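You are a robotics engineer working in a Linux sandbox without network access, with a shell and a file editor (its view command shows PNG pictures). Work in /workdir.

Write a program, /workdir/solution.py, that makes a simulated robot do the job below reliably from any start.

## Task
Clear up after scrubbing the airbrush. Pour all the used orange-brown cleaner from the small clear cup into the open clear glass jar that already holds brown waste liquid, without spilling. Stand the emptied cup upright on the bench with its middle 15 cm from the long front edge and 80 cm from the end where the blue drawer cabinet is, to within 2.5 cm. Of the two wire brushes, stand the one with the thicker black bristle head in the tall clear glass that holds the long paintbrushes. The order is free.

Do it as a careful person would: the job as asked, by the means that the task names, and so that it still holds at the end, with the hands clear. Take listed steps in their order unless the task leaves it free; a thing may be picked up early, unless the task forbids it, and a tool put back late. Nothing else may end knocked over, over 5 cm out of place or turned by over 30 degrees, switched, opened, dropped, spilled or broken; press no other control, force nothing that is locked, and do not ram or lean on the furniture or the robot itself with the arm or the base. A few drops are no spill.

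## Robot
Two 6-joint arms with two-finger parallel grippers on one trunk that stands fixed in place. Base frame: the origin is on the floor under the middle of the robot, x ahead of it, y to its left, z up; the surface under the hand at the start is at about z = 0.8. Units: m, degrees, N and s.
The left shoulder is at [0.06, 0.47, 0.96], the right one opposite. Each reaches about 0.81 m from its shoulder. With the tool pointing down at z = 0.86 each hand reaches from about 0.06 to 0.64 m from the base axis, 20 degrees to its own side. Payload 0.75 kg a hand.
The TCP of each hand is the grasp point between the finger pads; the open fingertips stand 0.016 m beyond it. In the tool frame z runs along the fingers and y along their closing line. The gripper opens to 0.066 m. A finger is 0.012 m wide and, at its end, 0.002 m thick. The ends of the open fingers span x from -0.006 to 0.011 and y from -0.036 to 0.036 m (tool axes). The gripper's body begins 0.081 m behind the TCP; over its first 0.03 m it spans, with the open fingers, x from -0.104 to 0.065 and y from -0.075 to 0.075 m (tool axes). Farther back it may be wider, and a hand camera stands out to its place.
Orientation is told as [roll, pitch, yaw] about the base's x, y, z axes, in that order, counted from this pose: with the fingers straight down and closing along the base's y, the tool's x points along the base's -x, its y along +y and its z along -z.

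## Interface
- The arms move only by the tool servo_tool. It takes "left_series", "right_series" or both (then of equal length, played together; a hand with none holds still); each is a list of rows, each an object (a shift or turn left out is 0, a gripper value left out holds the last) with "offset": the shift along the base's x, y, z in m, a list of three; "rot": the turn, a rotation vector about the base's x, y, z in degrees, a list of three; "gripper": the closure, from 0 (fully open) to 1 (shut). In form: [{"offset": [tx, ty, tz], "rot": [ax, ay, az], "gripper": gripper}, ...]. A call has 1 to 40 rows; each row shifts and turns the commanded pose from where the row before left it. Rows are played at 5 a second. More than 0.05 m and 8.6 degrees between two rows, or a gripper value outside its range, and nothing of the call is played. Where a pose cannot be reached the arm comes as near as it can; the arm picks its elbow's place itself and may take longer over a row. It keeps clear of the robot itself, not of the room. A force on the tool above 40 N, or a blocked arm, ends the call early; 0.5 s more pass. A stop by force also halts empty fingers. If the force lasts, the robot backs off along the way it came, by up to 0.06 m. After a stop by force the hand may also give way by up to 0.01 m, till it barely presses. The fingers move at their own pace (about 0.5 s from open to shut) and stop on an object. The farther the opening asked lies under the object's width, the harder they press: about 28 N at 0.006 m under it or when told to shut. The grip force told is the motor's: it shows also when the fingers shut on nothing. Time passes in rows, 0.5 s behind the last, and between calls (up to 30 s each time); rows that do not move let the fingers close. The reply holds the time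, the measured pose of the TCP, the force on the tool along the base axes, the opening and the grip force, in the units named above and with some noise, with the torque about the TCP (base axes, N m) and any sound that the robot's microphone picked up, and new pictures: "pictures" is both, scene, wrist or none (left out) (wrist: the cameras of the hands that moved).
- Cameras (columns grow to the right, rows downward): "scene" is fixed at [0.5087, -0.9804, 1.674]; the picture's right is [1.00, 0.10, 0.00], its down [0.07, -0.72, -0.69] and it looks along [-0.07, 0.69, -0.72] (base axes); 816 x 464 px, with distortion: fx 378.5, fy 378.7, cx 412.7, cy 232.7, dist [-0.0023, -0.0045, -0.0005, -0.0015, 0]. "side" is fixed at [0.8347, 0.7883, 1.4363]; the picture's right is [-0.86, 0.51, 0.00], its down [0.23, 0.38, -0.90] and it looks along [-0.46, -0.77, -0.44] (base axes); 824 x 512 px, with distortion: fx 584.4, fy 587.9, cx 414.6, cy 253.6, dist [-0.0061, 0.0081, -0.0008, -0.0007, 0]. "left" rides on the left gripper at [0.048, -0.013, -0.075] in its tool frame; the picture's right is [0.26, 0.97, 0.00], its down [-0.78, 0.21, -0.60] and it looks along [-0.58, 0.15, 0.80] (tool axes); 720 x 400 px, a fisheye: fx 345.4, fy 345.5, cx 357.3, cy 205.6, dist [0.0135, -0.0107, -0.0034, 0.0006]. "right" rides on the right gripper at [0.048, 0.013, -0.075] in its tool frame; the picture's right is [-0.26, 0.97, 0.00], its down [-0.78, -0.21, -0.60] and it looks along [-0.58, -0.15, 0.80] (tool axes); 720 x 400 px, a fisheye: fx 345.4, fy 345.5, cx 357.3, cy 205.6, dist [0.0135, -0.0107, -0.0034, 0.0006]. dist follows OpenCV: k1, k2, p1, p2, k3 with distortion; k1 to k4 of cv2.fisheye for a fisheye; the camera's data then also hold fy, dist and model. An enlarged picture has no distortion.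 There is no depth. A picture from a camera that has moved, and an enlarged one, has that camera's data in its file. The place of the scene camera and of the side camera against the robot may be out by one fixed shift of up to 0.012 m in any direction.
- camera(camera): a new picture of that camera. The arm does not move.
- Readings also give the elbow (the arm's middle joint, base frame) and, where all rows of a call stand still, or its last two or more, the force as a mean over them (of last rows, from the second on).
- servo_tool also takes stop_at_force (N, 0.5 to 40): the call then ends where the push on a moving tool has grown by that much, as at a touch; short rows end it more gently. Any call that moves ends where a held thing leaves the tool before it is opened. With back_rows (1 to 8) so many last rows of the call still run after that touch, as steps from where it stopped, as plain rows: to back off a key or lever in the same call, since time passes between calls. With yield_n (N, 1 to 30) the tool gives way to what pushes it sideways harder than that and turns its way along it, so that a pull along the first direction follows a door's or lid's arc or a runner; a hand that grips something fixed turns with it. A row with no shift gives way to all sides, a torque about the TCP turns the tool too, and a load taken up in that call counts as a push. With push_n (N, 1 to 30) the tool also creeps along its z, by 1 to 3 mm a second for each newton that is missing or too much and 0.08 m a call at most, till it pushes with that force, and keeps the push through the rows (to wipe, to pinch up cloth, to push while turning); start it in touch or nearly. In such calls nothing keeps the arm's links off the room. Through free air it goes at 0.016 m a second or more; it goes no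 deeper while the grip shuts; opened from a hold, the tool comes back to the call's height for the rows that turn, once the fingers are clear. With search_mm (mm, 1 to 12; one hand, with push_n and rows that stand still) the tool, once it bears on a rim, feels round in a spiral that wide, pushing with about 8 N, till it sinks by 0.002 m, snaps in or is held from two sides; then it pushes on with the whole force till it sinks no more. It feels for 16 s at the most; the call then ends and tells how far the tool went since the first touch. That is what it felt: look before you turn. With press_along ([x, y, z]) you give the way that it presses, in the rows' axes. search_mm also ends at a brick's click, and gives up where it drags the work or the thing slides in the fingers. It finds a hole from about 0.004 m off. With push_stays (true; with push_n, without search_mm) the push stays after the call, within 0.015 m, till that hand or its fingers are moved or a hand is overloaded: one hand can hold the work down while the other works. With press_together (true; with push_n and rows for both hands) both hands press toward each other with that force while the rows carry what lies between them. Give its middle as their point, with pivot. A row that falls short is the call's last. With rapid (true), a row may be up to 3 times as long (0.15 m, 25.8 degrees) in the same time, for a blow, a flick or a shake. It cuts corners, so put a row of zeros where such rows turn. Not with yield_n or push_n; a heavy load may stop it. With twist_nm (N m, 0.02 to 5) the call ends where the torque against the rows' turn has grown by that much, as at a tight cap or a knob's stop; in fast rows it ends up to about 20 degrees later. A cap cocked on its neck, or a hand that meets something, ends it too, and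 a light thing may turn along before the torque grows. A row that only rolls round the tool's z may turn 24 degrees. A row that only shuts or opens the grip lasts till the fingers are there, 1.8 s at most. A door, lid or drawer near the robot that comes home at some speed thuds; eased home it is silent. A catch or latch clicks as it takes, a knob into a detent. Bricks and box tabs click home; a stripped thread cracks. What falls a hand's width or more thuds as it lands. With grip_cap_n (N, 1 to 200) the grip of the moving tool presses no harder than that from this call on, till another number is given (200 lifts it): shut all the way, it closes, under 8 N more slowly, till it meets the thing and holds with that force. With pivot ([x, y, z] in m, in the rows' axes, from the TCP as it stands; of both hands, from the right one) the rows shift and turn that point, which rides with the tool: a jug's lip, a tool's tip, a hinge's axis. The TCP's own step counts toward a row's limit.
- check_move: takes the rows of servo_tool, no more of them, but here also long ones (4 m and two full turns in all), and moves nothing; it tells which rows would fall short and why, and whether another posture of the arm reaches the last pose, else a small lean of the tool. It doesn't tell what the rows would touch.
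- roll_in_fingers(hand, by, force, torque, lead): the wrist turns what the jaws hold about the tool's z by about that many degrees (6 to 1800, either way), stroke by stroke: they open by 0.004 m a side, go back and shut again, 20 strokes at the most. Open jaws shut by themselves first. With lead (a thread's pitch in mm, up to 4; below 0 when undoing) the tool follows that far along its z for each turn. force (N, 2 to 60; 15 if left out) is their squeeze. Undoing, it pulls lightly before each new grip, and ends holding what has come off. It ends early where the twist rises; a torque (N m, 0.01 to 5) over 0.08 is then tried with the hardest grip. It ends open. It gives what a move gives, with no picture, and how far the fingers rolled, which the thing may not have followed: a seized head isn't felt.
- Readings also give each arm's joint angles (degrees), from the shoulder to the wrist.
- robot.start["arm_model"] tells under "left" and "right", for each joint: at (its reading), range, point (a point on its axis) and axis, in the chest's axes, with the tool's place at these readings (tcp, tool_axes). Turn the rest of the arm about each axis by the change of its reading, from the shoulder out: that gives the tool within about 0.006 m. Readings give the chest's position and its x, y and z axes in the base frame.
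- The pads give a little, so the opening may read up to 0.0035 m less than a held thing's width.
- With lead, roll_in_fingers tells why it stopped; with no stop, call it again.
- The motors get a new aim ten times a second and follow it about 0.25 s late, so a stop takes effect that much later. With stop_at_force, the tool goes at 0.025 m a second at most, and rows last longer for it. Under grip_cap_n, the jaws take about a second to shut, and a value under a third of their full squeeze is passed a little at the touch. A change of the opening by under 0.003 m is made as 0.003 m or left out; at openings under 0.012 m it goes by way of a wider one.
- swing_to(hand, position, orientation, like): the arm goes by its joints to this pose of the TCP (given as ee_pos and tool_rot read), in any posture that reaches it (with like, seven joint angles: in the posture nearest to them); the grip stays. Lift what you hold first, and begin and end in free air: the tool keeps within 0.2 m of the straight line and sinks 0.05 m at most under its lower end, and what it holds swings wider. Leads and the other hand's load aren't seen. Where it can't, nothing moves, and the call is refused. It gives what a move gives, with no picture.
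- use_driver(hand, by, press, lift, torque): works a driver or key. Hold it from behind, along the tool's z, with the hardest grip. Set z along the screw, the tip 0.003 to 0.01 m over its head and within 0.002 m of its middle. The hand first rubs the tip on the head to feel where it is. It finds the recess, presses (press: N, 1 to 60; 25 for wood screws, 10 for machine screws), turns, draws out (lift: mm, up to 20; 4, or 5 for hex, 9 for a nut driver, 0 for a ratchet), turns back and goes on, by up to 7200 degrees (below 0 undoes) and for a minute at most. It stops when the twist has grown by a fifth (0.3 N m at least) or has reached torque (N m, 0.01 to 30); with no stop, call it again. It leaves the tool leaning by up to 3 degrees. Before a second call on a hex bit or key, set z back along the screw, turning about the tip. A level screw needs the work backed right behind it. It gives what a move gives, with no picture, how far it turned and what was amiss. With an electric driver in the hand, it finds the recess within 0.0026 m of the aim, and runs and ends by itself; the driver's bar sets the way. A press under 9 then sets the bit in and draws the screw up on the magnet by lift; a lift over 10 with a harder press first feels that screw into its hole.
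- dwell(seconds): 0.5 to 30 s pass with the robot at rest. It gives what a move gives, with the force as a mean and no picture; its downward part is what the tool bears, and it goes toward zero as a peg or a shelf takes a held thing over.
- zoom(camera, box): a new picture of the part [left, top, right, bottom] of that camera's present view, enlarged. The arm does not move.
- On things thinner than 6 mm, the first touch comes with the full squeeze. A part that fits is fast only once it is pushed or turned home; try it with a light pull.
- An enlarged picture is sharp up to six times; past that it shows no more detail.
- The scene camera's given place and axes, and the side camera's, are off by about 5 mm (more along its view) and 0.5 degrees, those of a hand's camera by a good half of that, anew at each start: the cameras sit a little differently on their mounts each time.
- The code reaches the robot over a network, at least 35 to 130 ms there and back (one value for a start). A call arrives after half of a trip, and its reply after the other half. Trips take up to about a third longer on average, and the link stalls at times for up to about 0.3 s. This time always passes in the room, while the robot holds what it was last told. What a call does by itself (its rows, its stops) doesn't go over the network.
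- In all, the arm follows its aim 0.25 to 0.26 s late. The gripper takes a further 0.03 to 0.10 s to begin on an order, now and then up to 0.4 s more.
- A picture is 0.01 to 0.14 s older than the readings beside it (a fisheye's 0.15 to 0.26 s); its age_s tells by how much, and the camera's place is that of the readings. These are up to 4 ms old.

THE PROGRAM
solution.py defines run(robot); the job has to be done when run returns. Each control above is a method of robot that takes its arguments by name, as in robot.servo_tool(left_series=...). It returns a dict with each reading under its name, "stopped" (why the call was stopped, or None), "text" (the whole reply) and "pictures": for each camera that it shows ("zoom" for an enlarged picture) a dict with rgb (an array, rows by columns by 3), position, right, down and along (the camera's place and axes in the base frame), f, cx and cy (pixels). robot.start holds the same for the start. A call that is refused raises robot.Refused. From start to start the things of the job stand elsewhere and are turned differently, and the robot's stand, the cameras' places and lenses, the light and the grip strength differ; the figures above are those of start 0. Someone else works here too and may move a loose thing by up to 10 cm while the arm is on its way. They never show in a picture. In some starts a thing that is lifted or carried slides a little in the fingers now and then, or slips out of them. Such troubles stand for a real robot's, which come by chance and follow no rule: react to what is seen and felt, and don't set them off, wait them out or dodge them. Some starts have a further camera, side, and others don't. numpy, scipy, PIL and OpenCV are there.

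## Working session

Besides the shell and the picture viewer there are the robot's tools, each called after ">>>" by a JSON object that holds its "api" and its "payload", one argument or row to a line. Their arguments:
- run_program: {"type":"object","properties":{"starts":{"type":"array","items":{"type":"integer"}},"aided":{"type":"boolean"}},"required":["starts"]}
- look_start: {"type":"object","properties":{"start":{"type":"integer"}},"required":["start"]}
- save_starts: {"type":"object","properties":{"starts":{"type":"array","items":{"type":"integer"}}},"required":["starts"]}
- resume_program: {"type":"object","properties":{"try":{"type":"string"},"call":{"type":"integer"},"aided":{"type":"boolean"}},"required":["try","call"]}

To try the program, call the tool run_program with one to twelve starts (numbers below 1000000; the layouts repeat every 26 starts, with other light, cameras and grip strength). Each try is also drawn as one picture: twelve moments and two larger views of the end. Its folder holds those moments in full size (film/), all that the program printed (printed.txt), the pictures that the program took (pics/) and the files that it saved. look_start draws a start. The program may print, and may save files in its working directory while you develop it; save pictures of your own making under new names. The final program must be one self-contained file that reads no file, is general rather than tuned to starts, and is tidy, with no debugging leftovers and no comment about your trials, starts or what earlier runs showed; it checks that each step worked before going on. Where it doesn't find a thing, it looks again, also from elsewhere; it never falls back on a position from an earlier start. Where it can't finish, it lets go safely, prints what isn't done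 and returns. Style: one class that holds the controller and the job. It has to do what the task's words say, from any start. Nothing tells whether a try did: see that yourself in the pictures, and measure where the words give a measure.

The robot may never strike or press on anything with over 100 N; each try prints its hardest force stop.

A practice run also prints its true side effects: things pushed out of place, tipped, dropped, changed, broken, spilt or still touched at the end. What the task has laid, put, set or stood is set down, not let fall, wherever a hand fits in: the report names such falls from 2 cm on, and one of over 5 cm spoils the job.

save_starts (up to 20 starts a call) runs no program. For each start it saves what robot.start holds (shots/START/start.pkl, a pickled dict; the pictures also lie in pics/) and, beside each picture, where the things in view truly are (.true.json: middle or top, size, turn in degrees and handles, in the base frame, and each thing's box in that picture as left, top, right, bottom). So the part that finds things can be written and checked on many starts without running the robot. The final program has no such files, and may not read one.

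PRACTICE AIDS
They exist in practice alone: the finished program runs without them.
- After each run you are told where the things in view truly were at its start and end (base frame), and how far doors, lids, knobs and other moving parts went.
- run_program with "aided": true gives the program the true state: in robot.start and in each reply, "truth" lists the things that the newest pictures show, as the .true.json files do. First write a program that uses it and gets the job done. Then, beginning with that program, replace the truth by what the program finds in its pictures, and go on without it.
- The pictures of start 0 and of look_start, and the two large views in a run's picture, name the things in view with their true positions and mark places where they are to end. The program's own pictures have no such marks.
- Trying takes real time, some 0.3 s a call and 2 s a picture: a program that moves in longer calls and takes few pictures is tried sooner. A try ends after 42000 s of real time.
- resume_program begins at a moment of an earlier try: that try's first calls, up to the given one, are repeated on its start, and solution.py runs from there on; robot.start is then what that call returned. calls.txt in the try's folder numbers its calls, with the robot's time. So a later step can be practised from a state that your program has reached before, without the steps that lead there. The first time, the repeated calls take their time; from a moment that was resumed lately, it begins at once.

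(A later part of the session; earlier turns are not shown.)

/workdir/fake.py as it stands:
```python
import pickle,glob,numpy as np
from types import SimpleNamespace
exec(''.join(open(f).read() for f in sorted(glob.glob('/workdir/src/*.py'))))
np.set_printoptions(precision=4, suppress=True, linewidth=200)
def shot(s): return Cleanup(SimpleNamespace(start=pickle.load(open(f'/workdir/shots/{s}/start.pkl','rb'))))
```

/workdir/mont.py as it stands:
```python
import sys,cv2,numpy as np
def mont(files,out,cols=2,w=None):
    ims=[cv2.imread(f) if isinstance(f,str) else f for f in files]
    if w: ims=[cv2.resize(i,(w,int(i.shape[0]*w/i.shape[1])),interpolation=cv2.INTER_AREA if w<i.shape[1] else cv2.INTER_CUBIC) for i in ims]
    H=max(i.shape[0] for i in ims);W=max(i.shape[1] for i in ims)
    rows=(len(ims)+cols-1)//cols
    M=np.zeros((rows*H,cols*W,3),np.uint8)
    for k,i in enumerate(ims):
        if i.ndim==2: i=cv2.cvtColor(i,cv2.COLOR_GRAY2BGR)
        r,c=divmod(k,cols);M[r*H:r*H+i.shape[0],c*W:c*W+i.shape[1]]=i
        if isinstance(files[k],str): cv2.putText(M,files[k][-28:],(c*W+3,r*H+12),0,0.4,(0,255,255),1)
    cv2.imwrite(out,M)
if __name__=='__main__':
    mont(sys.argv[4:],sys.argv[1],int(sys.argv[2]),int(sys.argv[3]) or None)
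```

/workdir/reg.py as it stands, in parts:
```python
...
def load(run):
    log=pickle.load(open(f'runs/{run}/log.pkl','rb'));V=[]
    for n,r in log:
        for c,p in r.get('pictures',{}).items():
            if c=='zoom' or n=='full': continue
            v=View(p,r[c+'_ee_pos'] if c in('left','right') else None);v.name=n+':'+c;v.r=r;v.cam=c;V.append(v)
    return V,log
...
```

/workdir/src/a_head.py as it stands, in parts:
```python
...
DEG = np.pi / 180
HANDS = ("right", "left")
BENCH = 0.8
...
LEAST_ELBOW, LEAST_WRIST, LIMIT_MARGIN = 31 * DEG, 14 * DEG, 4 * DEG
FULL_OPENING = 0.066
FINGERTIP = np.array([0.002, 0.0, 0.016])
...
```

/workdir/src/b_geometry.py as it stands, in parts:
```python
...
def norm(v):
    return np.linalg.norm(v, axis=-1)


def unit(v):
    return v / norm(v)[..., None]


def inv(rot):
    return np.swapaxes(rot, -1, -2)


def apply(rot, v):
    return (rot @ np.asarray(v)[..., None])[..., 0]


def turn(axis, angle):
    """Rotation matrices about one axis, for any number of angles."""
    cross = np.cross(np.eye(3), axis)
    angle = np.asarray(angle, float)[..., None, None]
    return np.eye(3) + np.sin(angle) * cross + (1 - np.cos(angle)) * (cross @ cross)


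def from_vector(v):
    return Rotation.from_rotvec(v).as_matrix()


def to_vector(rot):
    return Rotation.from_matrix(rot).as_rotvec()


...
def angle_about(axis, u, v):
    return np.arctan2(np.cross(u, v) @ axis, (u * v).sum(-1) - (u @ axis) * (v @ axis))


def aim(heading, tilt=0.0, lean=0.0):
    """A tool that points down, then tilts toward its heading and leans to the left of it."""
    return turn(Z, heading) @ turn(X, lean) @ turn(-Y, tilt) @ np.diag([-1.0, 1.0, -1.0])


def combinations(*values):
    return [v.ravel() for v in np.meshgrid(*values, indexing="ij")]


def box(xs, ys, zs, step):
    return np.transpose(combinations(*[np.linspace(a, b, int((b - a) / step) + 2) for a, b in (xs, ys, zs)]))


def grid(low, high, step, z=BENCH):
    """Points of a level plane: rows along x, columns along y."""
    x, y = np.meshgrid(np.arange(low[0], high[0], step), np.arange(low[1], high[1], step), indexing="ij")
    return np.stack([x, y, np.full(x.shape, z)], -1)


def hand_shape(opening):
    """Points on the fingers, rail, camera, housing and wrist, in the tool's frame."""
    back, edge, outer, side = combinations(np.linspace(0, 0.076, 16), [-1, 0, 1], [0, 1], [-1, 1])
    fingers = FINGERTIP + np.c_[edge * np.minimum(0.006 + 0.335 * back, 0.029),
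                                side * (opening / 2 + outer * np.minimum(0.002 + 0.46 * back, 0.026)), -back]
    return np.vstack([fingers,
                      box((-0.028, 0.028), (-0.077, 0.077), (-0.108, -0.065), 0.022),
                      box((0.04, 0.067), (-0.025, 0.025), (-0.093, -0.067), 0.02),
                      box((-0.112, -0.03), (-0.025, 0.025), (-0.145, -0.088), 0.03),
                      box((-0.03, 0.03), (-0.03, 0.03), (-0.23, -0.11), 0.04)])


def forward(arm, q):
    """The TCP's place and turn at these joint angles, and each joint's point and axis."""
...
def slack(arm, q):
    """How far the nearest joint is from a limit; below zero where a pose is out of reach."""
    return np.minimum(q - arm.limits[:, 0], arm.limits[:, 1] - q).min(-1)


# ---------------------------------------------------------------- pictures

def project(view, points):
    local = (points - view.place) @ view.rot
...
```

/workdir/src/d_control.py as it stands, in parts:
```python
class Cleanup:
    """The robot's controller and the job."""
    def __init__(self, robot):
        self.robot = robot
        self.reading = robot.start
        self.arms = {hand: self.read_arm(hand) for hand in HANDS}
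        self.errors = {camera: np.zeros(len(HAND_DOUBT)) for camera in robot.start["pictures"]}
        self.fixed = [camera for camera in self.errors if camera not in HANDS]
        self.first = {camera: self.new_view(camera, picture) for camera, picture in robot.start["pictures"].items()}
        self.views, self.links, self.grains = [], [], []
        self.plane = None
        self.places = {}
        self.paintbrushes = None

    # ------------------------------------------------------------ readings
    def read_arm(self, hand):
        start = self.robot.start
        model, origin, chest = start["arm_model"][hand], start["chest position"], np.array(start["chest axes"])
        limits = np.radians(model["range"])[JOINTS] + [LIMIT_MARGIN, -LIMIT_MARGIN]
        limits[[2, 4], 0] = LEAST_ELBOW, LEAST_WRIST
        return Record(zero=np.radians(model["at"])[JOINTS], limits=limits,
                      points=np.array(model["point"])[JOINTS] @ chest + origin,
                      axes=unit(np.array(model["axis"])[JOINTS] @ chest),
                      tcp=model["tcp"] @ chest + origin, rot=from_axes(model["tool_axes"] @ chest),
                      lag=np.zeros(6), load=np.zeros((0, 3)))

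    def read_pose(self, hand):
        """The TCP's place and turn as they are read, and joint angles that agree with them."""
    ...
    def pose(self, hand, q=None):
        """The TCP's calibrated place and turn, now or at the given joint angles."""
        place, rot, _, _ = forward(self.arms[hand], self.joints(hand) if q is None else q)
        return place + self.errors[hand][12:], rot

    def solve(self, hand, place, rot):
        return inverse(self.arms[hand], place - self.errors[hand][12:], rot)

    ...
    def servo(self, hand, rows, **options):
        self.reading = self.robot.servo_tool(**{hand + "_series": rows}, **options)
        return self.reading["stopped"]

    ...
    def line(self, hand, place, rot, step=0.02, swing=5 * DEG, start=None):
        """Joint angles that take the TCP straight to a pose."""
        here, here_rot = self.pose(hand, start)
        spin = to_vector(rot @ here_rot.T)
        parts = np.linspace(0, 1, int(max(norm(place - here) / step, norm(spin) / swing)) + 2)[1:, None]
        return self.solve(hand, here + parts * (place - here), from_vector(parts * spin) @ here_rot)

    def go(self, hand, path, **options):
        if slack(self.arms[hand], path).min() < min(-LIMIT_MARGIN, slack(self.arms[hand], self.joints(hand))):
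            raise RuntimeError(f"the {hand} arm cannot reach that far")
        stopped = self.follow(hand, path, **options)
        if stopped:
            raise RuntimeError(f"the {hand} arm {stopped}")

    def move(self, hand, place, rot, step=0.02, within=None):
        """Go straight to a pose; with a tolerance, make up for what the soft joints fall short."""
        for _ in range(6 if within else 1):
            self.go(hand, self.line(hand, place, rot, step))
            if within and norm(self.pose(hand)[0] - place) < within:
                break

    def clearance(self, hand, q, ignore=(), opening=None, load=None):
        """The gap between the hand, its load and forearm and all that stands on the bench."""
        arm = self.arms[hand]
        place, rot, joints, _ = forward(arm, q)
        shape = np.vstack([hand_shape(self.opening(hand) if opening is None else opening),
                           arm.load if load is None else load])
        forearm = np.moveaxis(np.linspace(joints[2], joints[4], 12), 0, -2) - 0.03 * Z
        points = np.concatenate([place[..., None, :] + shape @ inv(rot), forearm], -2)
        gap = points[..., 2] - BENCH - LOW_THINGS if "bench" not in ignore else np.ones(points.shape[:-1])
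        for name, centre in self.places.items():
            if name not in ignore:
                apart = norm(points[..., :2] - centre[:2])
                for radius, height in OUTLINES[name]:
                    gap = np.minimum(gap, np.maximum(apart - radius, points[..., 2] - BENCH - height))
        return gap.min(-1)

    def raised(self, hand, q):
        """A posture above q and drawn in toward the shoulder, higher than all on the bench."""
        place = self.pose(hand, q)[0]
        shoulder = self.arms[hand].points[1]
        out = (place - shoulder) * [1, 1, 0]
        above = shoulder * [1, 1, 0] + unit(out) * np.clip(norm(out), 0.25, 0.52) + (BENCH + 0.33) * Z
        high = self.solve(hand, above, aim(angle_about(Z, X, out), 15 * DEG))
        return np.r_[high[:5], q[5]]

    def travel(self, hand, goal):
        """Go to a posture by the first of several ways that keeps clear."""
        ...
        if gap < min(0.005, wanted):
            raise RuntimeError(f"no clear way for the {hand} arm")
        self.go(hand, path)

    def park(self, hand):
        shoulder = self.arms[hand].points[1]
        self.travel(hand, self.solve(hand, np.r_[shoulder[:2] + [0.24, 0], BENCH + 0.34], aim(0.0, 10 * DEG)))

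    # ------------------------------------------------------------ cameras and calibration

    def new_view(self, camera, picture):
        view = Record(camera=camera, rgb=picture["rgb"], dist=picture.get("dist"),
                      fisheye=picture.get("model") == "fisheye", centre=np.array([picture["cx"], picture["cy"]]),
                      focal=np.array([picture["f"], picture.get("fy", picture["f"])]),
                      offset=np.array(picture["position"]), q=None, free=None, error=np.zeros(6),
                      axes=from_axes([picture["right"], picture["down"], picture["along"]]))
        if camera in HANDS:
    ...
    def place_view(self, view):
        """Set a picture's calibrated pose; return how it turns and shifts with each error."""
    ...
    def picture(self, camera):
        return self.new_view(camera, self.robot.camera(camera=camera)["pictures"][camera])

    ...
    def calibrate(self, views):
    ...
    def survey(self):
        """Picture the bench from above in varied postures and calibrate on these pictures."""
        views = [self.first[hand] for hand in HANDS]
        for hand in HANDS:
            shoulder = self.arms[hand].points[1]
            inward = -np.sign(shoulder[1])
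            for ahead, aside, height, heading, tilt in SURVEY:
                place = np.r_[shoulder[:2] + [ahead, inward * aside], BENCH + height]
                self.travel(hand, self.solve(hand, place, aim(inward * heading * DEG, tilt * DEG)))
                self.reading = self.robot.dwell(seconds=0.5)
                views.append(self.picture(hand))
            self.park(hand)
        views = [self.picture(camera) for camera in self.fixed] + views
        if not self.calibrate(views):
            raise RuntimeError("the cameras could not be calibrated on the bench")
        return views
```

View /workdir/v/a.png

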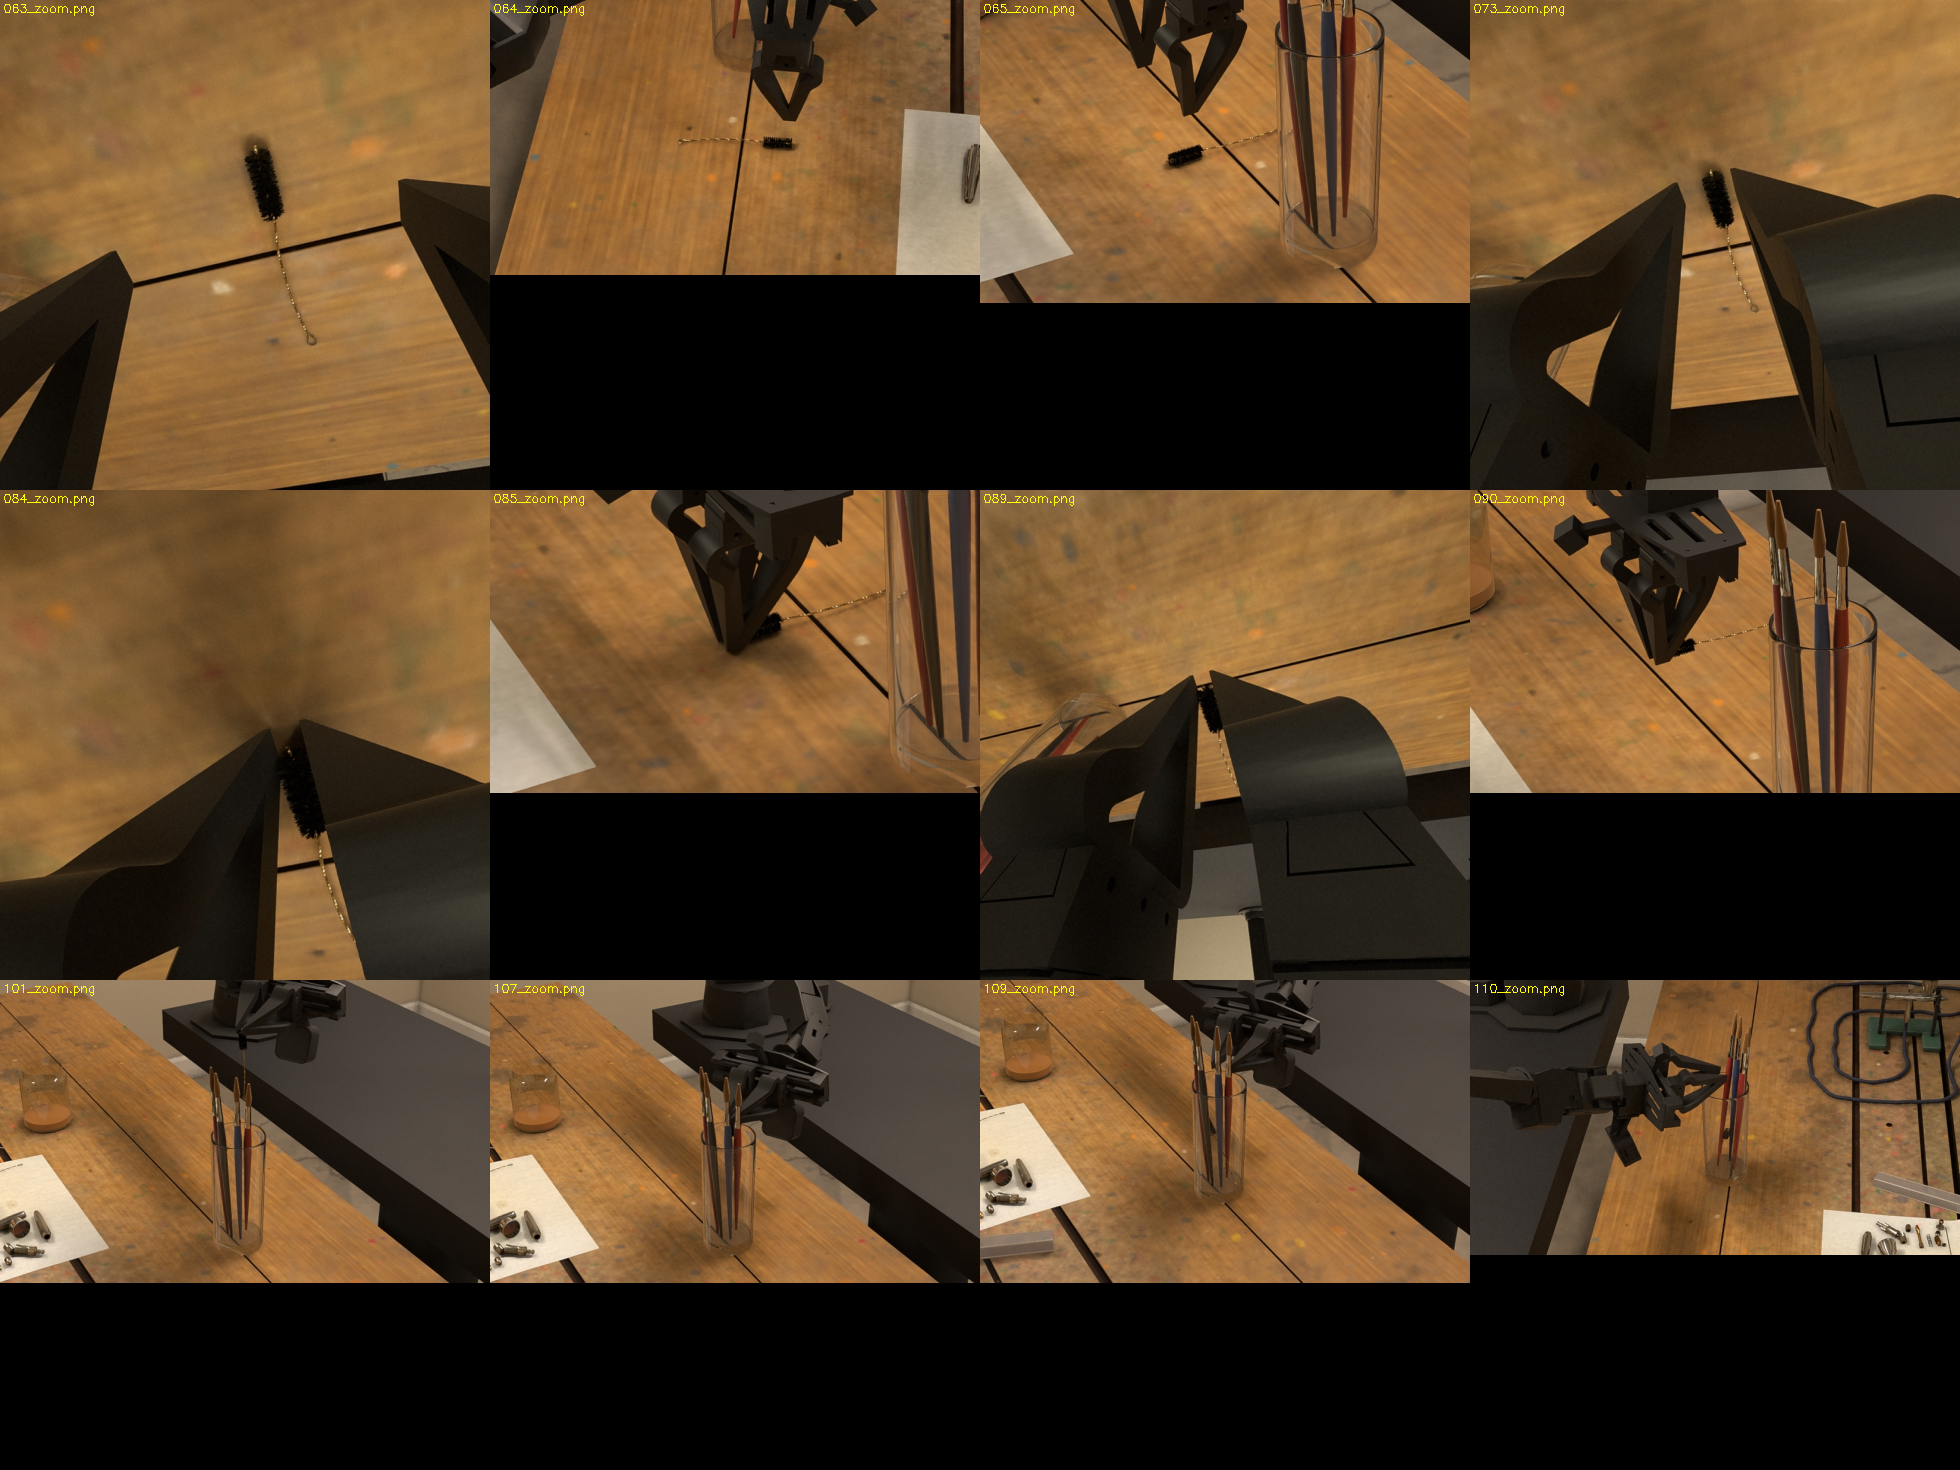

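```bash
cd /workdir
cat > src/a_things.py <<'EOF'
# Postures to look from: metres ahead of the shoulder, inward and over the bench; heading and tilt.
SURVEY = [(0.33, 0.28, 0.32, 20, -8), (0.38, 0.22, 0.31, 100, 0), (0.38, 0.14, 0.31, 165, -10),
          (0.34, 0.24, 0.31, -75, 10), (0.30, -0.16, 0.32, -45, -5), (0.22, 0.30, 0.32, 25, 25)]
HEADINGS = np.arange(-180, 180, 10) * DEG
SIGHT = 20 * DEG

# The cup's place: from the front edge, and from the cabinet's end, which is on the robot's right.
FROM_FRONT, FROM_END, PLACE_TOLERANCE = 0.15, 0.80, 0.018

# Outlines to keep clear of, as (radius, height), and the height of the odds and ends that lie about.
OUTLINES = {"cup": [(0.02, 0.032)], "jar": [(0.037, 0.096)], "glass": [(0.033, 0.15), (0.04, 0.242)], "brush": []}
LOW_THINGS = 0.03
CUP_HEIGHT, CUP_RADIUS, JAR_HEIGHT, GLASS_HEIGHT, GLASS_RADIUS = 0.031, 0.0195, 0.095, 0.15, 0.0295
HEAD_LENGTH, HEAD_RADIUS, BRUSH_LENGTH = 0.025, 0.004, 0.098

# How things are held: the openings before and during the grip, its force, and the tool's tilt.
GRIPS = {"cup": Record(ready=0.056, least=0.024, most=0.043, force=6, slant=42 * DEG),
         "brush": Record(ready=0.017, least=0.004, most=0.012, force=12, slant=45 * DEG)}
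CUP_RIM = np.array([0.001, 0.0, 0.003])


EOF
python3 - <<'EOF'
import re
p='src/d_control.py';s=open(p).read()
s=s.replace("""        self.plane = None
        self.places = {}
        self.paintbrushes = None
""","""        self.plane = self.bare = self.goal = None
        self.places, self.overview = {}, []
        self.paintbrushes = self.handle = None
        self.poured = False
""")
s=s.replace("lag=np.zeros(6), load=np.zeros((0, 3)))","lag=np.zeros(6), held=None, point=None, slant=None, load=np.zeros((0, 3)))")
a=s.index("    def clearance(");b=s.index("    def raised(")
s=s[:a]+'''    def rise(self, hand, height, step=0.012):
        place, rot = self.pose(hand)
        path = self.line(hand, place + height * Z, rot, step)
        self.go(hand, path[:max(1, np.cumprod(slack(self.arms[hand], path) > -LIMIT_MARGIN).sum())])

    def body(self, hand, q, opening=None, load=None):
        """Points on the hand, its load and the underside of its forearm."""
        arm = self.arms[hand]
        place, rot, joints, _ = forward(arm, q)
        shape = np.vstack([hand_shape(self.opening(hand) if opening is None else opening),
                           arm.load if load is None else load])
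        forearm = np.moveaxis(np.linspace(joints[2], joints[4], 12), 0, -2) - 0.03 * Z
        aside = 0.025 * unit(np.cross(Z, joints[4] - joints[2]))[..., None, :]
        return np.concatenate([place[..., None, :] + shape @ inv(rot), forearm - aside, forearm + aside], -2)

    def clearance(self, hand, q, ignore=(), opening=None, load=None):
        """The gap between the arm and all on the bench; with the bench ignored, the fingers may touch it."""
        points = self.body(hand, q, opening, load)
        gap = points[..., 2] - BENCH - LOW_THINGS
        if "bench" in ignore:
            gap[norm(points - self.pose(hand, q)[0][..., None, :]) < 0.06] = 1
            gap += (LOW_THINGS + 0.01) * (self.room(points) > 0.005)
        for name, centre in self.places.items():
            if name not in ignore:
                apart = norm(points[..., :2] - centre[:2])
                for radius, height in OUTLINES[name]:
                    gap = np.minimum(gap, np.maximum(apart - radius, points[..., 2] - BENCH - height))
        return gap.min(-1)

    def room(self, points):
        """How far the bare wood reaches around these points."""
        step = self.plane[1, 0, 0] - self.plane[0, 0, 0]
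        cells = np.clip(((points - self.plane[0, 0])[..., :2] / step).astype(int), 0, np.array(self.bare.shape) - 1)
        return self.bare[cells[..., 0], cells[..., 1]]

'''+s[b:]
a=s.index("    def park(");b=s.index("    # ------------------------------------------------------------ cameras")
s=s[:a]+'''    def carry(self, hand, place, rot):
        """Take a held thing round the shoulder to a pose without tipping it, by the lowest clear way."""
        arm, start = self.arms[hand], self.joints(hand)
        ends, rots = map(np.array, zip(self.pose(hand), (place, rot)))
        out = (ends - arm.points[1]) * [1, 1, 0]
        bearings = angle_about(Z, X, out)
        headings = bearings + angle_about(Z, np.cross(Z, out), rots[:, :, 1])
        slopes = turn(Z, -headings) @ rots
        wanted = min(0.02, self.clearance(hand, np.array([start, self.solve(hand, place, rot)])).min() - 0.003)
        parts = np.linspace(0, 1, int(max(norm(out[1] - out[0]) / 0.015, np.ptp(headings) / (4 * DEG))) + 3)
        rots = turn(Z, np.interp(parts, [0, 1], headings)) @ from_vector(
            parts[:, None] * to_vector(slopes[1] @ slopes[0].T)) @ slopes[0]
        for height, bulge in zip(*combinations(np.arange(0.04, 0.34, 0.04), [0, -0.05, 0.05, -0.1])):
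            reach = np.interp(parts, [0, 1], norm(out)) + bulge * np.sin(np.pi * parts)
            places = arm.points[1] + reach[:, None] * (turn(Z, np.interp(parts, [0, 1], bearings)) @ X)
            places[:, 2] = np.interp(parts, [0, 1], np.maximum(ends[:, 2], BENCH + height))
            across = self.solve(hand, places, rots)
            path = np.vstack([self.line(hand, places[0], rots[0], 0.015), across[1:],
                              self.line(hand, place, rot, 0.015, start=across[-1])])
            if passable(arm, path, -LIMIT_MARGIN) and self.clearance(hand, path).min() >= wanted:
                return self.go(hand, path, chunk=20)
        raise RuntimeError(f"no clear way for the {hand} arm")

    def watch(self, hand, target, stand=None):
        """Point a hand's camera at a target, from above a stand or else from the hand's parking place."""
        arm = self.arms[hand]
        out = 0.24 * X if stand is None else (stand - arm.points[1]) * [1, 1, 0]
        reach, roll = combinations(np.linspace(0.22, np.clip(norm(out), 0.22, 0.6), 6), HEADINGS[::2])
        places = arm.points[1] * [1, 1, 0] + reach[:, None] * unit(out) + (BENCH + 0.33) * Z
        sights = unit(target - places)
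        rots = aim(angle_about(Z, X, sights), np.arccos(-sights[:, 2])) @ turn(Z, roll) @ turn(Y, SIGHT)
        q = self.solve(hand, places, rots)
        self.travel(hand, q[choose(f"the {hand} hand finds no place to look from",
                                   10 * reach - 0.1 * norm(q - self.joints(hand)) - 0.2 * np.abs(q[:, 3]),
                                   slack(arm, q) > 0, self.clearance(hand, q) > 0.03)])

    def park(self, hand, target=None):
        """Draw a hand back in front of its shoulder, facing the middle of the bench or a target."""
        arm = self.arms[hand]
        if arm.held == "cup":
            self.carry(hand, np.r_[arm.points[1, :2] + [0.3, 0], BENCH + 0.2],
                       aim(-np.sign(arm.points[1, 1]) * 60 * DEG, arm.slant))
        else:
            self.watch(hand, np.array([0.45, 0.0, BENCH]) if target is None else target)

'''+s[b:]
s=s.replace("""            self.park(hand)
        views = [self.picture""","""            self.park(hand)
            self.reading = self.robot.dwell(seconds=0.5)
            views.append(self.picture(hand))
        views = [self.picture""")
open(p,'w').write(s)
p='src/b_geometry.py';s=open(p).read()
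s=s.replace('''

# ---------------------------------------------------------------- pictures''','''

def passable(arm, path, margin=0.0):
    """Whether paths of joint angles stay within reach and are free of jumps."""
    return (slack(arm, path).min(-1) > margin) & (np.abs(np.diff(path, axis=-2)).max((-1, -2)) < 20 * DEG)


def choose(trouble, merit, *conditions):
    """The number of the best option that meets all conditions."""
    allowed = np.all(conditions, 0)
    if not allowed.any():
        raise RuntimeError(trouble)
    return np.argmax(np.where(allowed, merit, -np.inf))


def circle(radius, height, count=24):
    return turn(Z, np.linspace(0, 2 * np.pi, count, endpoint=False)) @ [radius, 0.0, height]


def brush_shape(head, handle):
    """Points along a brush, from its tip to its foot, given the middle of its head and its handle's way."""
    return head + (np.linspace(0, BRUSH_LENGTH, 15)[:, None] - HEAD_LENGTH / 2) * handle


def paintbrush_radius(height):
    """How far from the glass's axis a paintbrush is that leans on the rim."""
    return 0.024 + 0.115 * (height - GLASS_HEIGHT)


# ---------------------------------------------------------------- pictures''')
open(p,'w').write(s)
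EOF
cat > src/f_job.py <<'EOF'

    # ------------------------------------------------------------ taking and leaving

    def holder(self, name):
        """The hand that still holds a thing, going by its opening, or None."""
        for hand, arm in self.arms.items():
            if arm.held == name:
                if GRIPS[name].least < self.opening(hand) < GRIPS[name].most:
                    return hand
                arm.held, arm.load = None, np.zeros((0, 3))
                self.places[name] = np.r_[self.pose(hand)[0][:2], BENCH]
        return None

    def insist(self, name):
        if not self.holder(name):
            raise RuntimeError(f"the {name} is not in the hand")

    def seize(self, hand, name, shape):
        """Shut the fingers on a thing, given as points in the room, and lift it a little."""
        arm = self.arms[hand]
        self.grip(hand, 0, GRIPS[name].force)
        place, rot = self.pose(hand)
        arm.held, arm.load = name, (shape - place) @ rot
        self.insist(name)
        del self.places[name]
        self.rise(hand, 0.045, 0.008)
        self.insist(name)

    def release(self, hand, spot):
        arm = self.arms[hand]
        self.grip(hand, GRIPS[arm.held].ready, GRIPS[arm.held].force)
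        self.places[arm.held] = spot
        arm.held, arm.load = None, np.zeros((0, 3))

    # ------------------------------------------------------------ the brush

    def brush_grip(self, head, handle, rot):
        """The TCP's place at which the fingertips touch the bench beside the outer half of a brush's head."""
        tips = apply(rot[..., None, :, :], FINGERTIP + box((-0.006, 0.006), (-0.005, 0.005), (0, 0), 1))
        pinch = rot @ (FINGERTIP - HEAD_RADIUS * Z)
        return head - 0.004 * handle - pinch * [1, 1, 0] - tips[..., 2:].min(-2) * Z

    def brush_postures(self, hand, head, handle, rot, load=None):
        """Joint angles for these grips on a lying brush, and their clearance; none where out of reach."""
        place = self.brush_grip(head, handle, rot)
        q, above = self.solve(hand, place, rot), self.solve(hand, place + 0.06 * Z, rot)
        fits = passable(self.arms[hand], np.stack([q, above], -2))
        gap = np.full(len(q), -1.0)
        for part in np.array_split(np.flatnonzero(fits), fits.sum() // 500 + 1):
            gap[part] = self.clearance(hand, q[part], ["bench"], GRIPS["brush"].ready, load)
        return q, gap

    def glass_gap(self, points):
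        """How far points are from the glass's wall and from the paintbrushes in it."""
        local = points - self.places["glass"]
        radius, height = norm(local[..., :2]), local[..., 2]
        wall = np.hypot(radius - GLASS_RADIUS, np.maximum(height - GLASS_HEIGHT, 0)) - 0.0015
        nearest = (local @ self.paintbrushes.T).max(-1)
        level = np.minimum(height, OUTLINES["glass"][1][1])
        reach = paintbrush_radius(level)
        return np.minimum(wall, np.sqrt(np.abs(radius ** 2 + reach ** 2 - 2 * reach * nearest) + (height - level) ** 2) - 0.004)

    def way_in(self, hand, head, slant):
        """The path that lowers a brush, held like this, deepest into the glass, and its cost; or None."""
        arm, mouth = self.arms[hand], self.places["glass"] + GLASS_HEIGHT * Z
        brush = brush_shape(head, X @ aim(0.0, slant))
        shape = np.vstack([hand_shape(GRIPS["brush"].ready), brush])
        spots = np.vstack([np.zeros(3), circle(0.005, 0, 6), circle(0.01, 0, 9)])
        heading, slope, spot, depth = combinations(HEADINGS, np.array([-10, 0, 8, 16]) * DEG, range(len(spots)),
                                                   [0.016, 0.012, 0.008, 0.004, 0, -0.006, -0.015, -0.03])
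        upright, rot = aim(heading, slant - np.pi / 2), aim(heading, slant - np.pi / 2 + slope)
        inside = mouth + spots[spot] - depth[:, None] * Z - rot @ FINGERTIP
        above = mouth - 0.005 * self.paintbrushes.mean(0) + 0.02 * Z - upright @ brush[-1]
        aside = above + 0.08 * turn(Z, heading) @ X + 0.01 * Z
        stops = np.stack([self.solve(hand, aside, upright), self.solve(hand, above, upright),
                          self.solve(hand, inside, rot)], 1)
        options = np.flatnonzero(slack(arm, stops).min(-1) > 0)
        points = inside[options, None] + shape[shape[:, 2] > -0.05] @ inv(rot[options])
        gap = self.glass_gap(points).min(-1)
        cost = points[:, -1, 2] - 2 * np.minimum(gap, 0.006) + 0.002 * np.abs(stops[options, 2, 3])
        cost[(gap < 0.004) | (norm((points[:, -1] - mouth)[:, :2]) > GLASS_RADIUS)] = np.inf
        for best in np.argsort(cost)[:min(200, np.isfinite(cost).sum())]:
            k = options[best]
            over = np.vstack([stops[k, :1], self.line(hand, above[k], upright[k], 0.01, start=stops[k, 0])])
            down = self.line(hand, inside[k], rot[k], 0.005, start=stops[k, 1])
            path = np.vstack([over, down])
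            if (passable(arm, path) and self.clearance(hand, path[::3], ["glass"], load=brush).min() > 0.01
                    and self.glass_gap(self.body(hand, path, GRIPS["brush"].ready, brush)).min() > 0.0035):
                return Record(cost=cost[best], over=over, down=down)
        return None

    def inserter(self):
        """The hand that can lower the brush deeper into the glass."""
        slant = GRIPS["brush"].slant
        rot = aim(0.0, slant)
        head = (HEAD_RADIUS * Z - self.brush_grip(np.zeros(3), X, rot)) @ rot
        ways = [self.way_in(hand, head, slant) for hand in HANDS]
        return HANDS[choose("neither hand can get into the glass", [-way.cost if way else 0 for way in ways],
                            [way is not None for way in ways])]

    def plan_brush_grip(self, inserter):
        """The inserting hand's slanted grip if the brush lies right for it, else any hand's grip from above."""
        head, heading = self.places["brush"], angle_about(Z, X, self.handle)
        rot = aim(np.array([heading]), GRIPS["brush"].slant)
        if self.brush_postures(inserter, head, self.handle, rot)[1][0] > 0.008:
            return Record(hand=inserter, rot=rot[0], final=True)
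        flip, skew, tilt, lean = combinations([0, np.pi], *[np.arange(-most, most + 1, step) * DEG
                                                            for most, step in ((24, 12), (36, 9), (24, 6))])
        rot = aim(heading + flip + skew, tilt, lean)
        gap = np.concatenate([self.brush_postures(hand, head, self.handle, rot)[1] for hand in HANDS])
        awkward = np.tile(0.1 * lean ** 2 + 0.02 * np.abs(skew) + 0.004 * np.abs(tilt) + 0.001 * flip, 2)
        hand, k = divmod(choose("the brush lies where no hand gets at it", np.minimum(gap, 0.015) - awkward,
                                gap > 0.003), len(rot))
        return Record(hand=HANDS[hand], rot=rot[k], final=False)

    def take_brush(self, inserter):
        """Pick the brush up by its head; tell whether this is the grip that takes it into the glass."""
        grip = self.plan_brush_grip(inserter)
        hand, rot = grip.hand, grip.rot
        self.make_way(hand, self.places["brush"])
        self.travel(hand, self.solve(hand, self.brush_grip(self.places["brush"], self.handle, rot) + 0.06 * Z, rot))
        self.look(hand)
        for height, opening in ((0.06, FULL_OPENING), (0.022, 0.04)):
            self.grip(hand, opening)
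            self.move(hand, self.brush_grip(self.places["brush"], self.handle, rot) + height * Z, rot, 0.01, 0.004)
            handle = self.handle
            self.confirm("brush", [hand])
            rot = turn(Z, angle_about(Z, handle, self.handle)) @ rot
        head = self.places["brush"] + HEAD_RADIUS * Z
        place = self.brush_grip(self.places["brush"], self.handle, rot)
        self.grip(hand, GRIPS["brush"].ready)
        self.move(hand, place + 0.012 * Z, rot, 0.004, 0.0015)
        self.move(hand, place - 0.002 * Z, rot, 0.002)
        self.seize(hand, "brush", brush_shape(head, self.handle))
        self.arms[hand].point, self.arms[hand].slant = (head - place) @ rot, GRIPS["brush"].slant
        return grip.final

    def lay_brush(self, inserter):
        """Lay the held brush on bare wood, turned so that the inserting hand can take it at a slant."""
        hand = self.holder("brush")
        arm, (here, rot) = self.arms[hand], self.pose(hand)
        spots = self.plane[::20, ::20].reshape(-1, 3)
        spots = spots[(self.room(spots) > 0.04) & (norm(spots - here) < 0.35)]
        spot, heading = combinations(range(len(spots)), HEADINGS[::2])
        head, handle = spots[spot], turn(Z, heading) @ X
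        rots = turn(Z, heading - angle_about(Z, X, rot @ (arm.load[-1] - arm.load[0]))) @ rot
        q, gap = self.brush_postures(hand, head, handle, rots)
        slanted, slanted_gap = self.brush_postures(inserter, head, handle, aim(heading, GRIPS["brush"].slant),
                                                   np.zeros((0, 3)))
        ease = np.minimum(slack(arm, q), slack(self.arms[inserter], slanted))
        merit = (np.minimum(gap, 0.02) + 2 * np.clip(slanted_gap, -0.02, 0.02) + 0.05 * np.clip(ease, 0, 0.3)
                 + 0.2 * np.minimum(self.room(head), 0.07) - 0.02 * norm(head - here) - 0.002 * norm(q - self.joints(hand)))
        k = choose("there is no room to lay the brush down", merit, gap > 0.008, self.room(head + 0.08 * handle) > 0.02)
        place = self.pose(hand, q[k])[0]
        self.carry(hand, place + 0.045 * Z, rots[k])
        self.move(hand, place + 0.012 * Z, rots[k], 0.008, 0.002)
        self.move(hand, place + 0.001 * Z, rots[k], 0.002)
        self.release(hand, head[k])
        self.handle = handle[k]
        self.rise(hand, 0.06)
        self.grip(hand, FULL_OPENING)
        self.confirm("brush", [hand])

    def stand_brush(self):
        if not self.holder("brush"):
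            inserter = self.inserter()
            for _ in range(3):
                if self.take_brush(inserter):
                    break
                self.lay_brush(inserter)
            self.insist("brush")
        hand = self.holder("brush")
        arm = self.arms[hand]
        self.make_way(hand, self.places["glass"] + GLASS_HEIGHT * Z)
        for _ in range(2):
            way = self.way_in(hand, arm.point, arm.slant)
            if not way:
                raise RuntimeError("there is no clear way into the glass")
            self.travel(hand, way.over[0])
            if _ == 0:
                self.confirm("glass")
                self.see_brush_in_hand(hand)
        self.go(hand, way.over)
        self.confirm("glass")
        self.see_brush_in_hand(hand)
        self.go(hand, way.down[:-4], chunk=7)
        for q in way.down[[-5, -1]]:
            self.move(hand, *self.pose(hand, q), 0.003, 0.002)
        self.insist("brush")
        self.release(hand, self.places["glass"])
        self.go(hand, np.vstack([way.over, way.down])[-2::-1])
        self.grip(hand, FULL_OPENING)
        self.see_brush_in_glass(hand)

    # ------------------------------------------------------------ the cup

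    def cup_pose(self, hand, foot, point, slant):
        """The best pose of the TCP for a cup that stands at foot, with its rim's middle at point of the tool."""
        arm, rot = self.arms[hand], aim(HEADINGS, slant)
        place = foot + CUP_HEIGHT * Z - rot @ point
        q = np.stack([self.solve(hand, place + height * Z, rot) for height in (0, 0.03, 0.06)], 1)
        gap = self.clearance(hand, q[:, 0], ["bench", "cup"], GRIPS["cup"].ready)
        k = choose("the hand finds no room at the cup", np.minimum(gap, 0.025) - 0.005 * np.abs(q[:, 0, 5])
                   + 0.05 * np.minimum(slack(arm, q).min(-1), 0.15), passable(arm, q), gap > 0)
        return place[k], rot[k]

    def take_cup(self):
        """Pick the cup up by its rim, unless it is held already; return the hand."""
        if self.holder("cup"):
            return self.holder("cup")
        hand, slant = self.nearer_hands(self.places["jar"])[0], GRIPS["cup"].slant
        self.make_way(hand, self.places["cup"])
        place, rot = self.cup_pose(hand, self.places["cup"], CUP_RIM, slant)
        back = -unit(rot[:, 2] * [1, 1, 0])
        self.travel(hand, self.solve(hand, place + 0.04 * back + 0.07 * Z, rot))
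        self.look(hand)
        self.confirm("cup")
        self.grip(hand, GRIPS["cup"].ready)
        self.move(hand, place + 0.012 * back + 0.025 * Z, rot, 0.01, 0.003)
        self.confirm("cup", [hand])
        foot = self.places["cup"]
        place = foot + CUP_HEIGHT * Z - rot @ CUP_RIM
        self.move(hand, place + 0.018 * Z, rot, 0.006, 0.002)
        self.move(hand, place, rot, 0.004, 0.0015)
        self.arms[hand].point, self.arms[hand].slant = CUP_RIM, slant
        self.seize(hand, "cup", foot + np.vstack([circle(0.014, 0, 8), circle(CUP_RADIUS, CUP_HEIGHT, 8)]))
        self.see_cup_in_hand(hand)
        return hand

    def pouring_path(self, hand):
        """Joint angles that tip the held cup about its lip over the middle of the jar."""
        arm = self.arms[hand]
        tip = np.r_[np.arange(0, 20, 2.5), np.arange(20, 85, 1.5), np.arange(86, 121, 3)] * DEG
        ahead = (turn(Z, HEADINGS) @ X)[:, None]
        height = JAR_HEIGHT + np.interp(tip / DEG, [0, 20, 40, 75], [0.04, 0.037, 0.03, 0.014])
        lip = self.places["jar"] + height[:, None] * Z
        rim = lip + CUP_RADIUS * (np.sin(tip)[:, None] * Z - np.cos(tip)[:, None] * ahead)
        rot = aim(HEADINGS[:, None], arm.slant - tip)
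        q = self.solve(hand, rim - rot @ arm.point, rot)
        gap = self.clearance(hand, q[:, ::4], ["jar", "bench"]).min(-1)
        merit = np.minimum(gap, 0.03) + 0.1 * np.minimum(slack(arm, q).min(-1), 0.25) - 0.004 * norm(q[:, 0] - self.joints(hand))
        return q[choose("there is no room to pour", merit, passable(arm, q), gap > 0)]

    def empty_cup(self):
        hand = self.take_cup()
        self.make_way(hand, self.places["jar"])
        place, rot = self.pose(hand, self.pouring_path(hand)[0])
        self.carry(hand, place + 0.015 * Z, rot)
        self.see_cup_in_hand(hand)
        self.confirm("jar")
        path = self.pouring_path(hand)
        self.move(hand, *self.pose(hand, path[0]), 0.005, 0.002)
        self.go(hand, path[1:9])
        self.confirm("jar")
        self.go(hand, path[9:], chunk=16)
        self.reading = self.robot.dwell(seconds=3)
        self.see_cup_in_hand(hand)
        self.poured = True
        self.go(hand, path[-2::-2], chunk=18)
        self.rise(hand, 0.015)

    def stand_cup(self):
        hand = self.take_cup()
        arm = self.arms[hand]
        place, rot = self.cup_pose(hand, self.goal, arm.point, arm.slant)
        self.carry(hand, place + 0.045 * Z, rot)
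        self.move(hand, place + 0.015 * Z, rot, 0.008, 0.003)
        self.look(hand)
        self.see_cup_in_hand(hand)
        rot = aim(angle_about(Z, Y, rot[:, 1]), arm.slant)
        place = self.goal + CUP_HEIGHT * Z - rot @ arm.point
        self.move(hand, place + 0.008 * Z, rot, 0.004, 0.002)
        self.move(hand, place - 0.001 * Z, rot, 0.002)
        self.release(hand, self.goal)
        self.rise(hand, 0.06, 0.008)
        self.grip(hand, FULL_OPENING)
        self.watch(hand, self.goal, self.goal - 0.1 * X)
        self.confirm("cup")

    def nearer_hands(self, point):
        return sorted(HANDS, key=lambda hand: norm(self.arms[hand].points[1] - point))

    def make_way(self, hand, target):
        """Park the other hand with its camera on the place where this one is to work."""
        self.park(HANDS[1 - HANDS.index(hand)], target)
EOF
cat > sim.py <<'EOF'
# kinematic stand-in for the robot, to test planning offline
from fake import *
import json,sys,time,traceback
class Kin(Cleanup):
    def __init__(c,s,rng=None):
        st=pickle.load(open(f'shots/{s}/start.pkl','rb'));c.q=None;c.w={h:.066 for h in HANDS}
        super().__init__(SimpleNamespace(start=st,dwell=lambda **k:st,Refused=KeyError));c.q={h:c.read_pose(h)[2] for h in HANDS};T={}
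        for f in glob.glob(f'shots/{s}/pics/*.true.json'):
            for t in json.load(open(f))['things']: T[t['name']]=t
        top=np.array(T['front bench strip']['top']);c.goal=top+.01*X;d=top-[.38,-.15,.8];c.rows=0;c.out=[];c.high=0
        c.places={'cup':np.array([.667,-.152,.8])+d,'brush':np.array([.448,-.05,.8])+d,'jar':np.r_[T['waste jar']['centre'][:2],.8],'glass':np.r_[T['tall glass']['centre'][:2],.8]};c.handle=-X;yaw=T['tall glass']['yaw']
        if rng:
            n=rng.choice(list(c.places));c.out.append(n)
            while 1:
                p=c.places[n]+turn(Z,rng.uniform(0,7))@X*rng.uniform(.04,.1)
                if p[0]>.29+d[0]+(.07 if n=='brush' else 0) and p[0]<(.72 if n=='cup' else .53)+d[0] and all(norm(p-o)>.08 for k,o in c.places.items() if k!=n) and (n=='brush' or norm(p-c.goal)>.08): break
            c.places[n]=p
            if n=='glass': yaw=rng.uniform(0,360)
            if n=='brush': c.handle=turn(Z,rng.uniform(0,7))@X
        c.paintbrushes=turn(Z,(yaw+np.array([18,49,97,134])[:,None]+[-5,5]).ravel()*DEG)@X
        c.plane=grid((.12,-1.1),(.82,.8),.0015);P=c.plane-d;m=(P[...,0]>.24)&(P[...,0]<.545)&(P[...,1]>-.95)&(P[...,1]<.65)
        for n in('jar','glass'): m&=norm(c.plane-c.places[n])>.036
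        c.bare=cv2.distanceTransform(m.astype(np.uint8),cv2.DIST_L2,3)*.0015
    def joints(c,h): return c.q[h] if c.q else c.read_pose(h)[2]
    def opening(c,h): return c.w[h]
    def grip(c,h,o,force=200): c.w[h]=o or (.035 if force==6 else .0076)
    def follow(c,h,path,chunk=12,**k): c.q[h]=path[-1];c.rows+=len(path)
    def look(c,h): pass
    def confirm(c,*a,**k): pass
    def see_cup_in_hand(c,h): pass
    def see_brush_in_hand(c,h): pass
    def see_brush_in_glass(c,*h): return True
    def seize(c,h,n,sh):
        R=c.pose(h)[1];c.out.append(f'{h[0]}:{n} tilt {np.arcsin(-R[2,0])/DEG:.0f} lean {np.arcsin(R[2,1])/DEG:.0f} hd {angle_about(Z,Y,R[:,1])/DEG:.0f} gap {c.clearance(h,c.q[h],["bench",n])*1e3:.0f}');super().seize(h,n,sh)
    def release(c,h,spot):
        p,R=c.pose(h)
        c.out.append(f'fall {(p+R@c.arms[h].load[-1])[2]*100-81.3:.1f} gap {c.glass_gap(c.body(h,c.q[h],.017)).min()*1e3:.1f}' if spot is c.places['glass'] else f'at {spot[:2].round(2)}');super().release(h,spot)
if __name__=='__main__':
    rng=np.random.default_rng(int(sys.argv[1])) if int(sys.argv[1]) else None
    for s in map(int,sys.argv[2:]) if sys.argv[2:] else range(26):
        c=Kin(s,rng);t=time.time()
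        for h in HANDS: c.park(h)
        for f in (c.stand_brush,c.empty_cup,c.stand_cup):
            try: f()
            except RuntimeError as e:
                c.out.append('FAIL '+str(e)+' '+'/'.join(x.name for x in traceback.extract_tb(e.__traceback__)[1:]))
                for a in c.arms.values():
                    if a.held=='brush': a.held=None;a.load=np.zeros((0,3))
        print(s,' | '.join(c.out),c.rows,f'{time.time()-t:.0f}s',flush=True)
EOF
python3 sim.py 0 0 1 2 13 19 20
```

```text
0 r:brush tilt 0 lean -6 hd 180 gap 16 | at [ 0.42 -0.08] | r:brush tilt 45 lean 0 hd 120 gap 25 | fall 5.1 gap 4.8 | r:cup tilt 42 lean 0 hd 30 gap 9 | at [ 0.39 -0.15] 510 1s
1 r:brush tilt -18 lean 0 hd 180 gap 25 | at [ 0.39 -0.08] | l:brush tilt 45 lean 0 hd -20 gap 25 | fall 5.1 gap 5.4 | r:cup tilt 42 lean 0 hd 30 gap 9 | at [ 0.39 -0.1 ] 586 1s
2 r:brush tilt 0 lean -12 hd -180 gap 24 | at [ 0.36 -0.02] | r:brush tilt 45 lean 0 hd 120 gap 24 | fall 5.1 gap 5.0 | r:cup tilt 42 lean 0 hd 30 gap 9 | at [ 0.39 -0.1 ] 525 1s
13 r:brush tilt 0 lean -6 hd -180 gap 17 | at [ 0.33 -0.05] | l:brush tilt 45 lean 0 hd 0 gap 22 | fall 5.1 gap 4.9 | r:cup tilt 42 lean 0 hd 30 gap 9 | at [ 0.34 -0.1 ] 558 1s
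19 r:brush tilt -36 lean 0 hd -156 gap 17 | at [ 0.36 -0.38] | r:brush tilt 45 lean -0 hd 120 gap 25 | fall 5.1 gap 5.0 | r:cup tilt 42 lean -0 hd 10 gap 9 | at [ 0.34 -0.15] 539 1s
20 FAIL no clear way for the right arm stand_brush/take_brush/travel | r:cup tilt 42 lean -0 hd 10 gap 9 | at [ 0.34 -0.15] 263 1s
```

```bash
cd /workdir && python3 - <<'EOF'
p='src/b_geometry.py';s=open(p).read()
a=s.index("    back, edge, outer, side = comb");b=s.index("    return np.vstack([fingers")
s=s[:a]+'''    back, edge, part, side = combinations(np.linspace(0, 0.076, 16), [-1, 1], [0, 1], [-1, 1])
    wide, thick = np.array([[0.029, 0.008], [0.008, 0.026]])[part].T
    fingers = FINGERTIP + np.c_[edge * np.minimum(0.006 + 0.335 * back, wide),
                                side * (opening / 2 + np.minimum(0.002 + 0.46 * back, thick)), -back]
'''+s[b:]
open(p,'w').write(s)
EOF
cat > t8.py <<'EOF'
from fake import *
from mont import mont
calls=pickle.load(open('runs/007_start0/calls.pkl','rb'))
def replay(calls):
    c=Cleanup(SimpleNamespace(start=calls[0][2]));V=[]
    for n,k,r in calls[1:]:
        if n in('servo_tool','dwell'): c.reading=r
        else: v=c.new_view(k['camera'],list(r['pictures'].values())[0]);v.n=n;v.reading=c.reading;V.append(v)
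    return c,V
c,V=replay(calls);W=[v for v in V if v.n=='camera'][:13];c.calibrate(W[10:12]+W[:10]+W[12:]+[c.first[h] for h in HANDS]);ims=[]
for v in V:
    if v.n=='zoom' and v.camera in('side','scene'):
        c.place_view(v);c.reading=v.reading;im=cv2.convertScaleAbs(v.rgb[...,::-1].copy(),alpha=1.8)
        for u in project(v,c.body('right',c.joints('right'))): cv2.circle(im,(int(u[0]),int(u[1])),1,(0,255,0),-1)
        ims.append(im)
mont([ims[i] for i in (0,2,3,7)],'v/a.png',2)
EOF
python3 t8.py; python3 - <<'EOF'
from sim import *
for s in range(26):
    c=Kin(s);print(s,[(n,(c.places[n]-c.places['brush'])[:2].round(3).tolist()) for n in('glass','jar') if norm(c.places[n]-c.places['brush'])<.135],end='; ')
EOF
```

```text
0 [('glass', [-0.04, 0.123])]; 1 []; 2 [('glass', [-0.079, 0.095])]; 3 []; 4 []; 5 []; 6 [('glass', [0.036, 0.092])]; 7 []; 8 []; 9 []; 10 []; 11 []; 12 []; 13 [('glass', [-0.077, 0.094])]; 14 []; 15 []; 16 [('glass', [-0.006, 0.072])]; 17 []; 18 []; 19 [('glass', [0.006, 0.082])]; 20 [('glass', [-0.012, 0.093]), ('jar', [0.039, -0.105])]; 21 [('glass', [-0.079, 0.073])]; 22 []; 23 []; 24 []; 25 []; 
```

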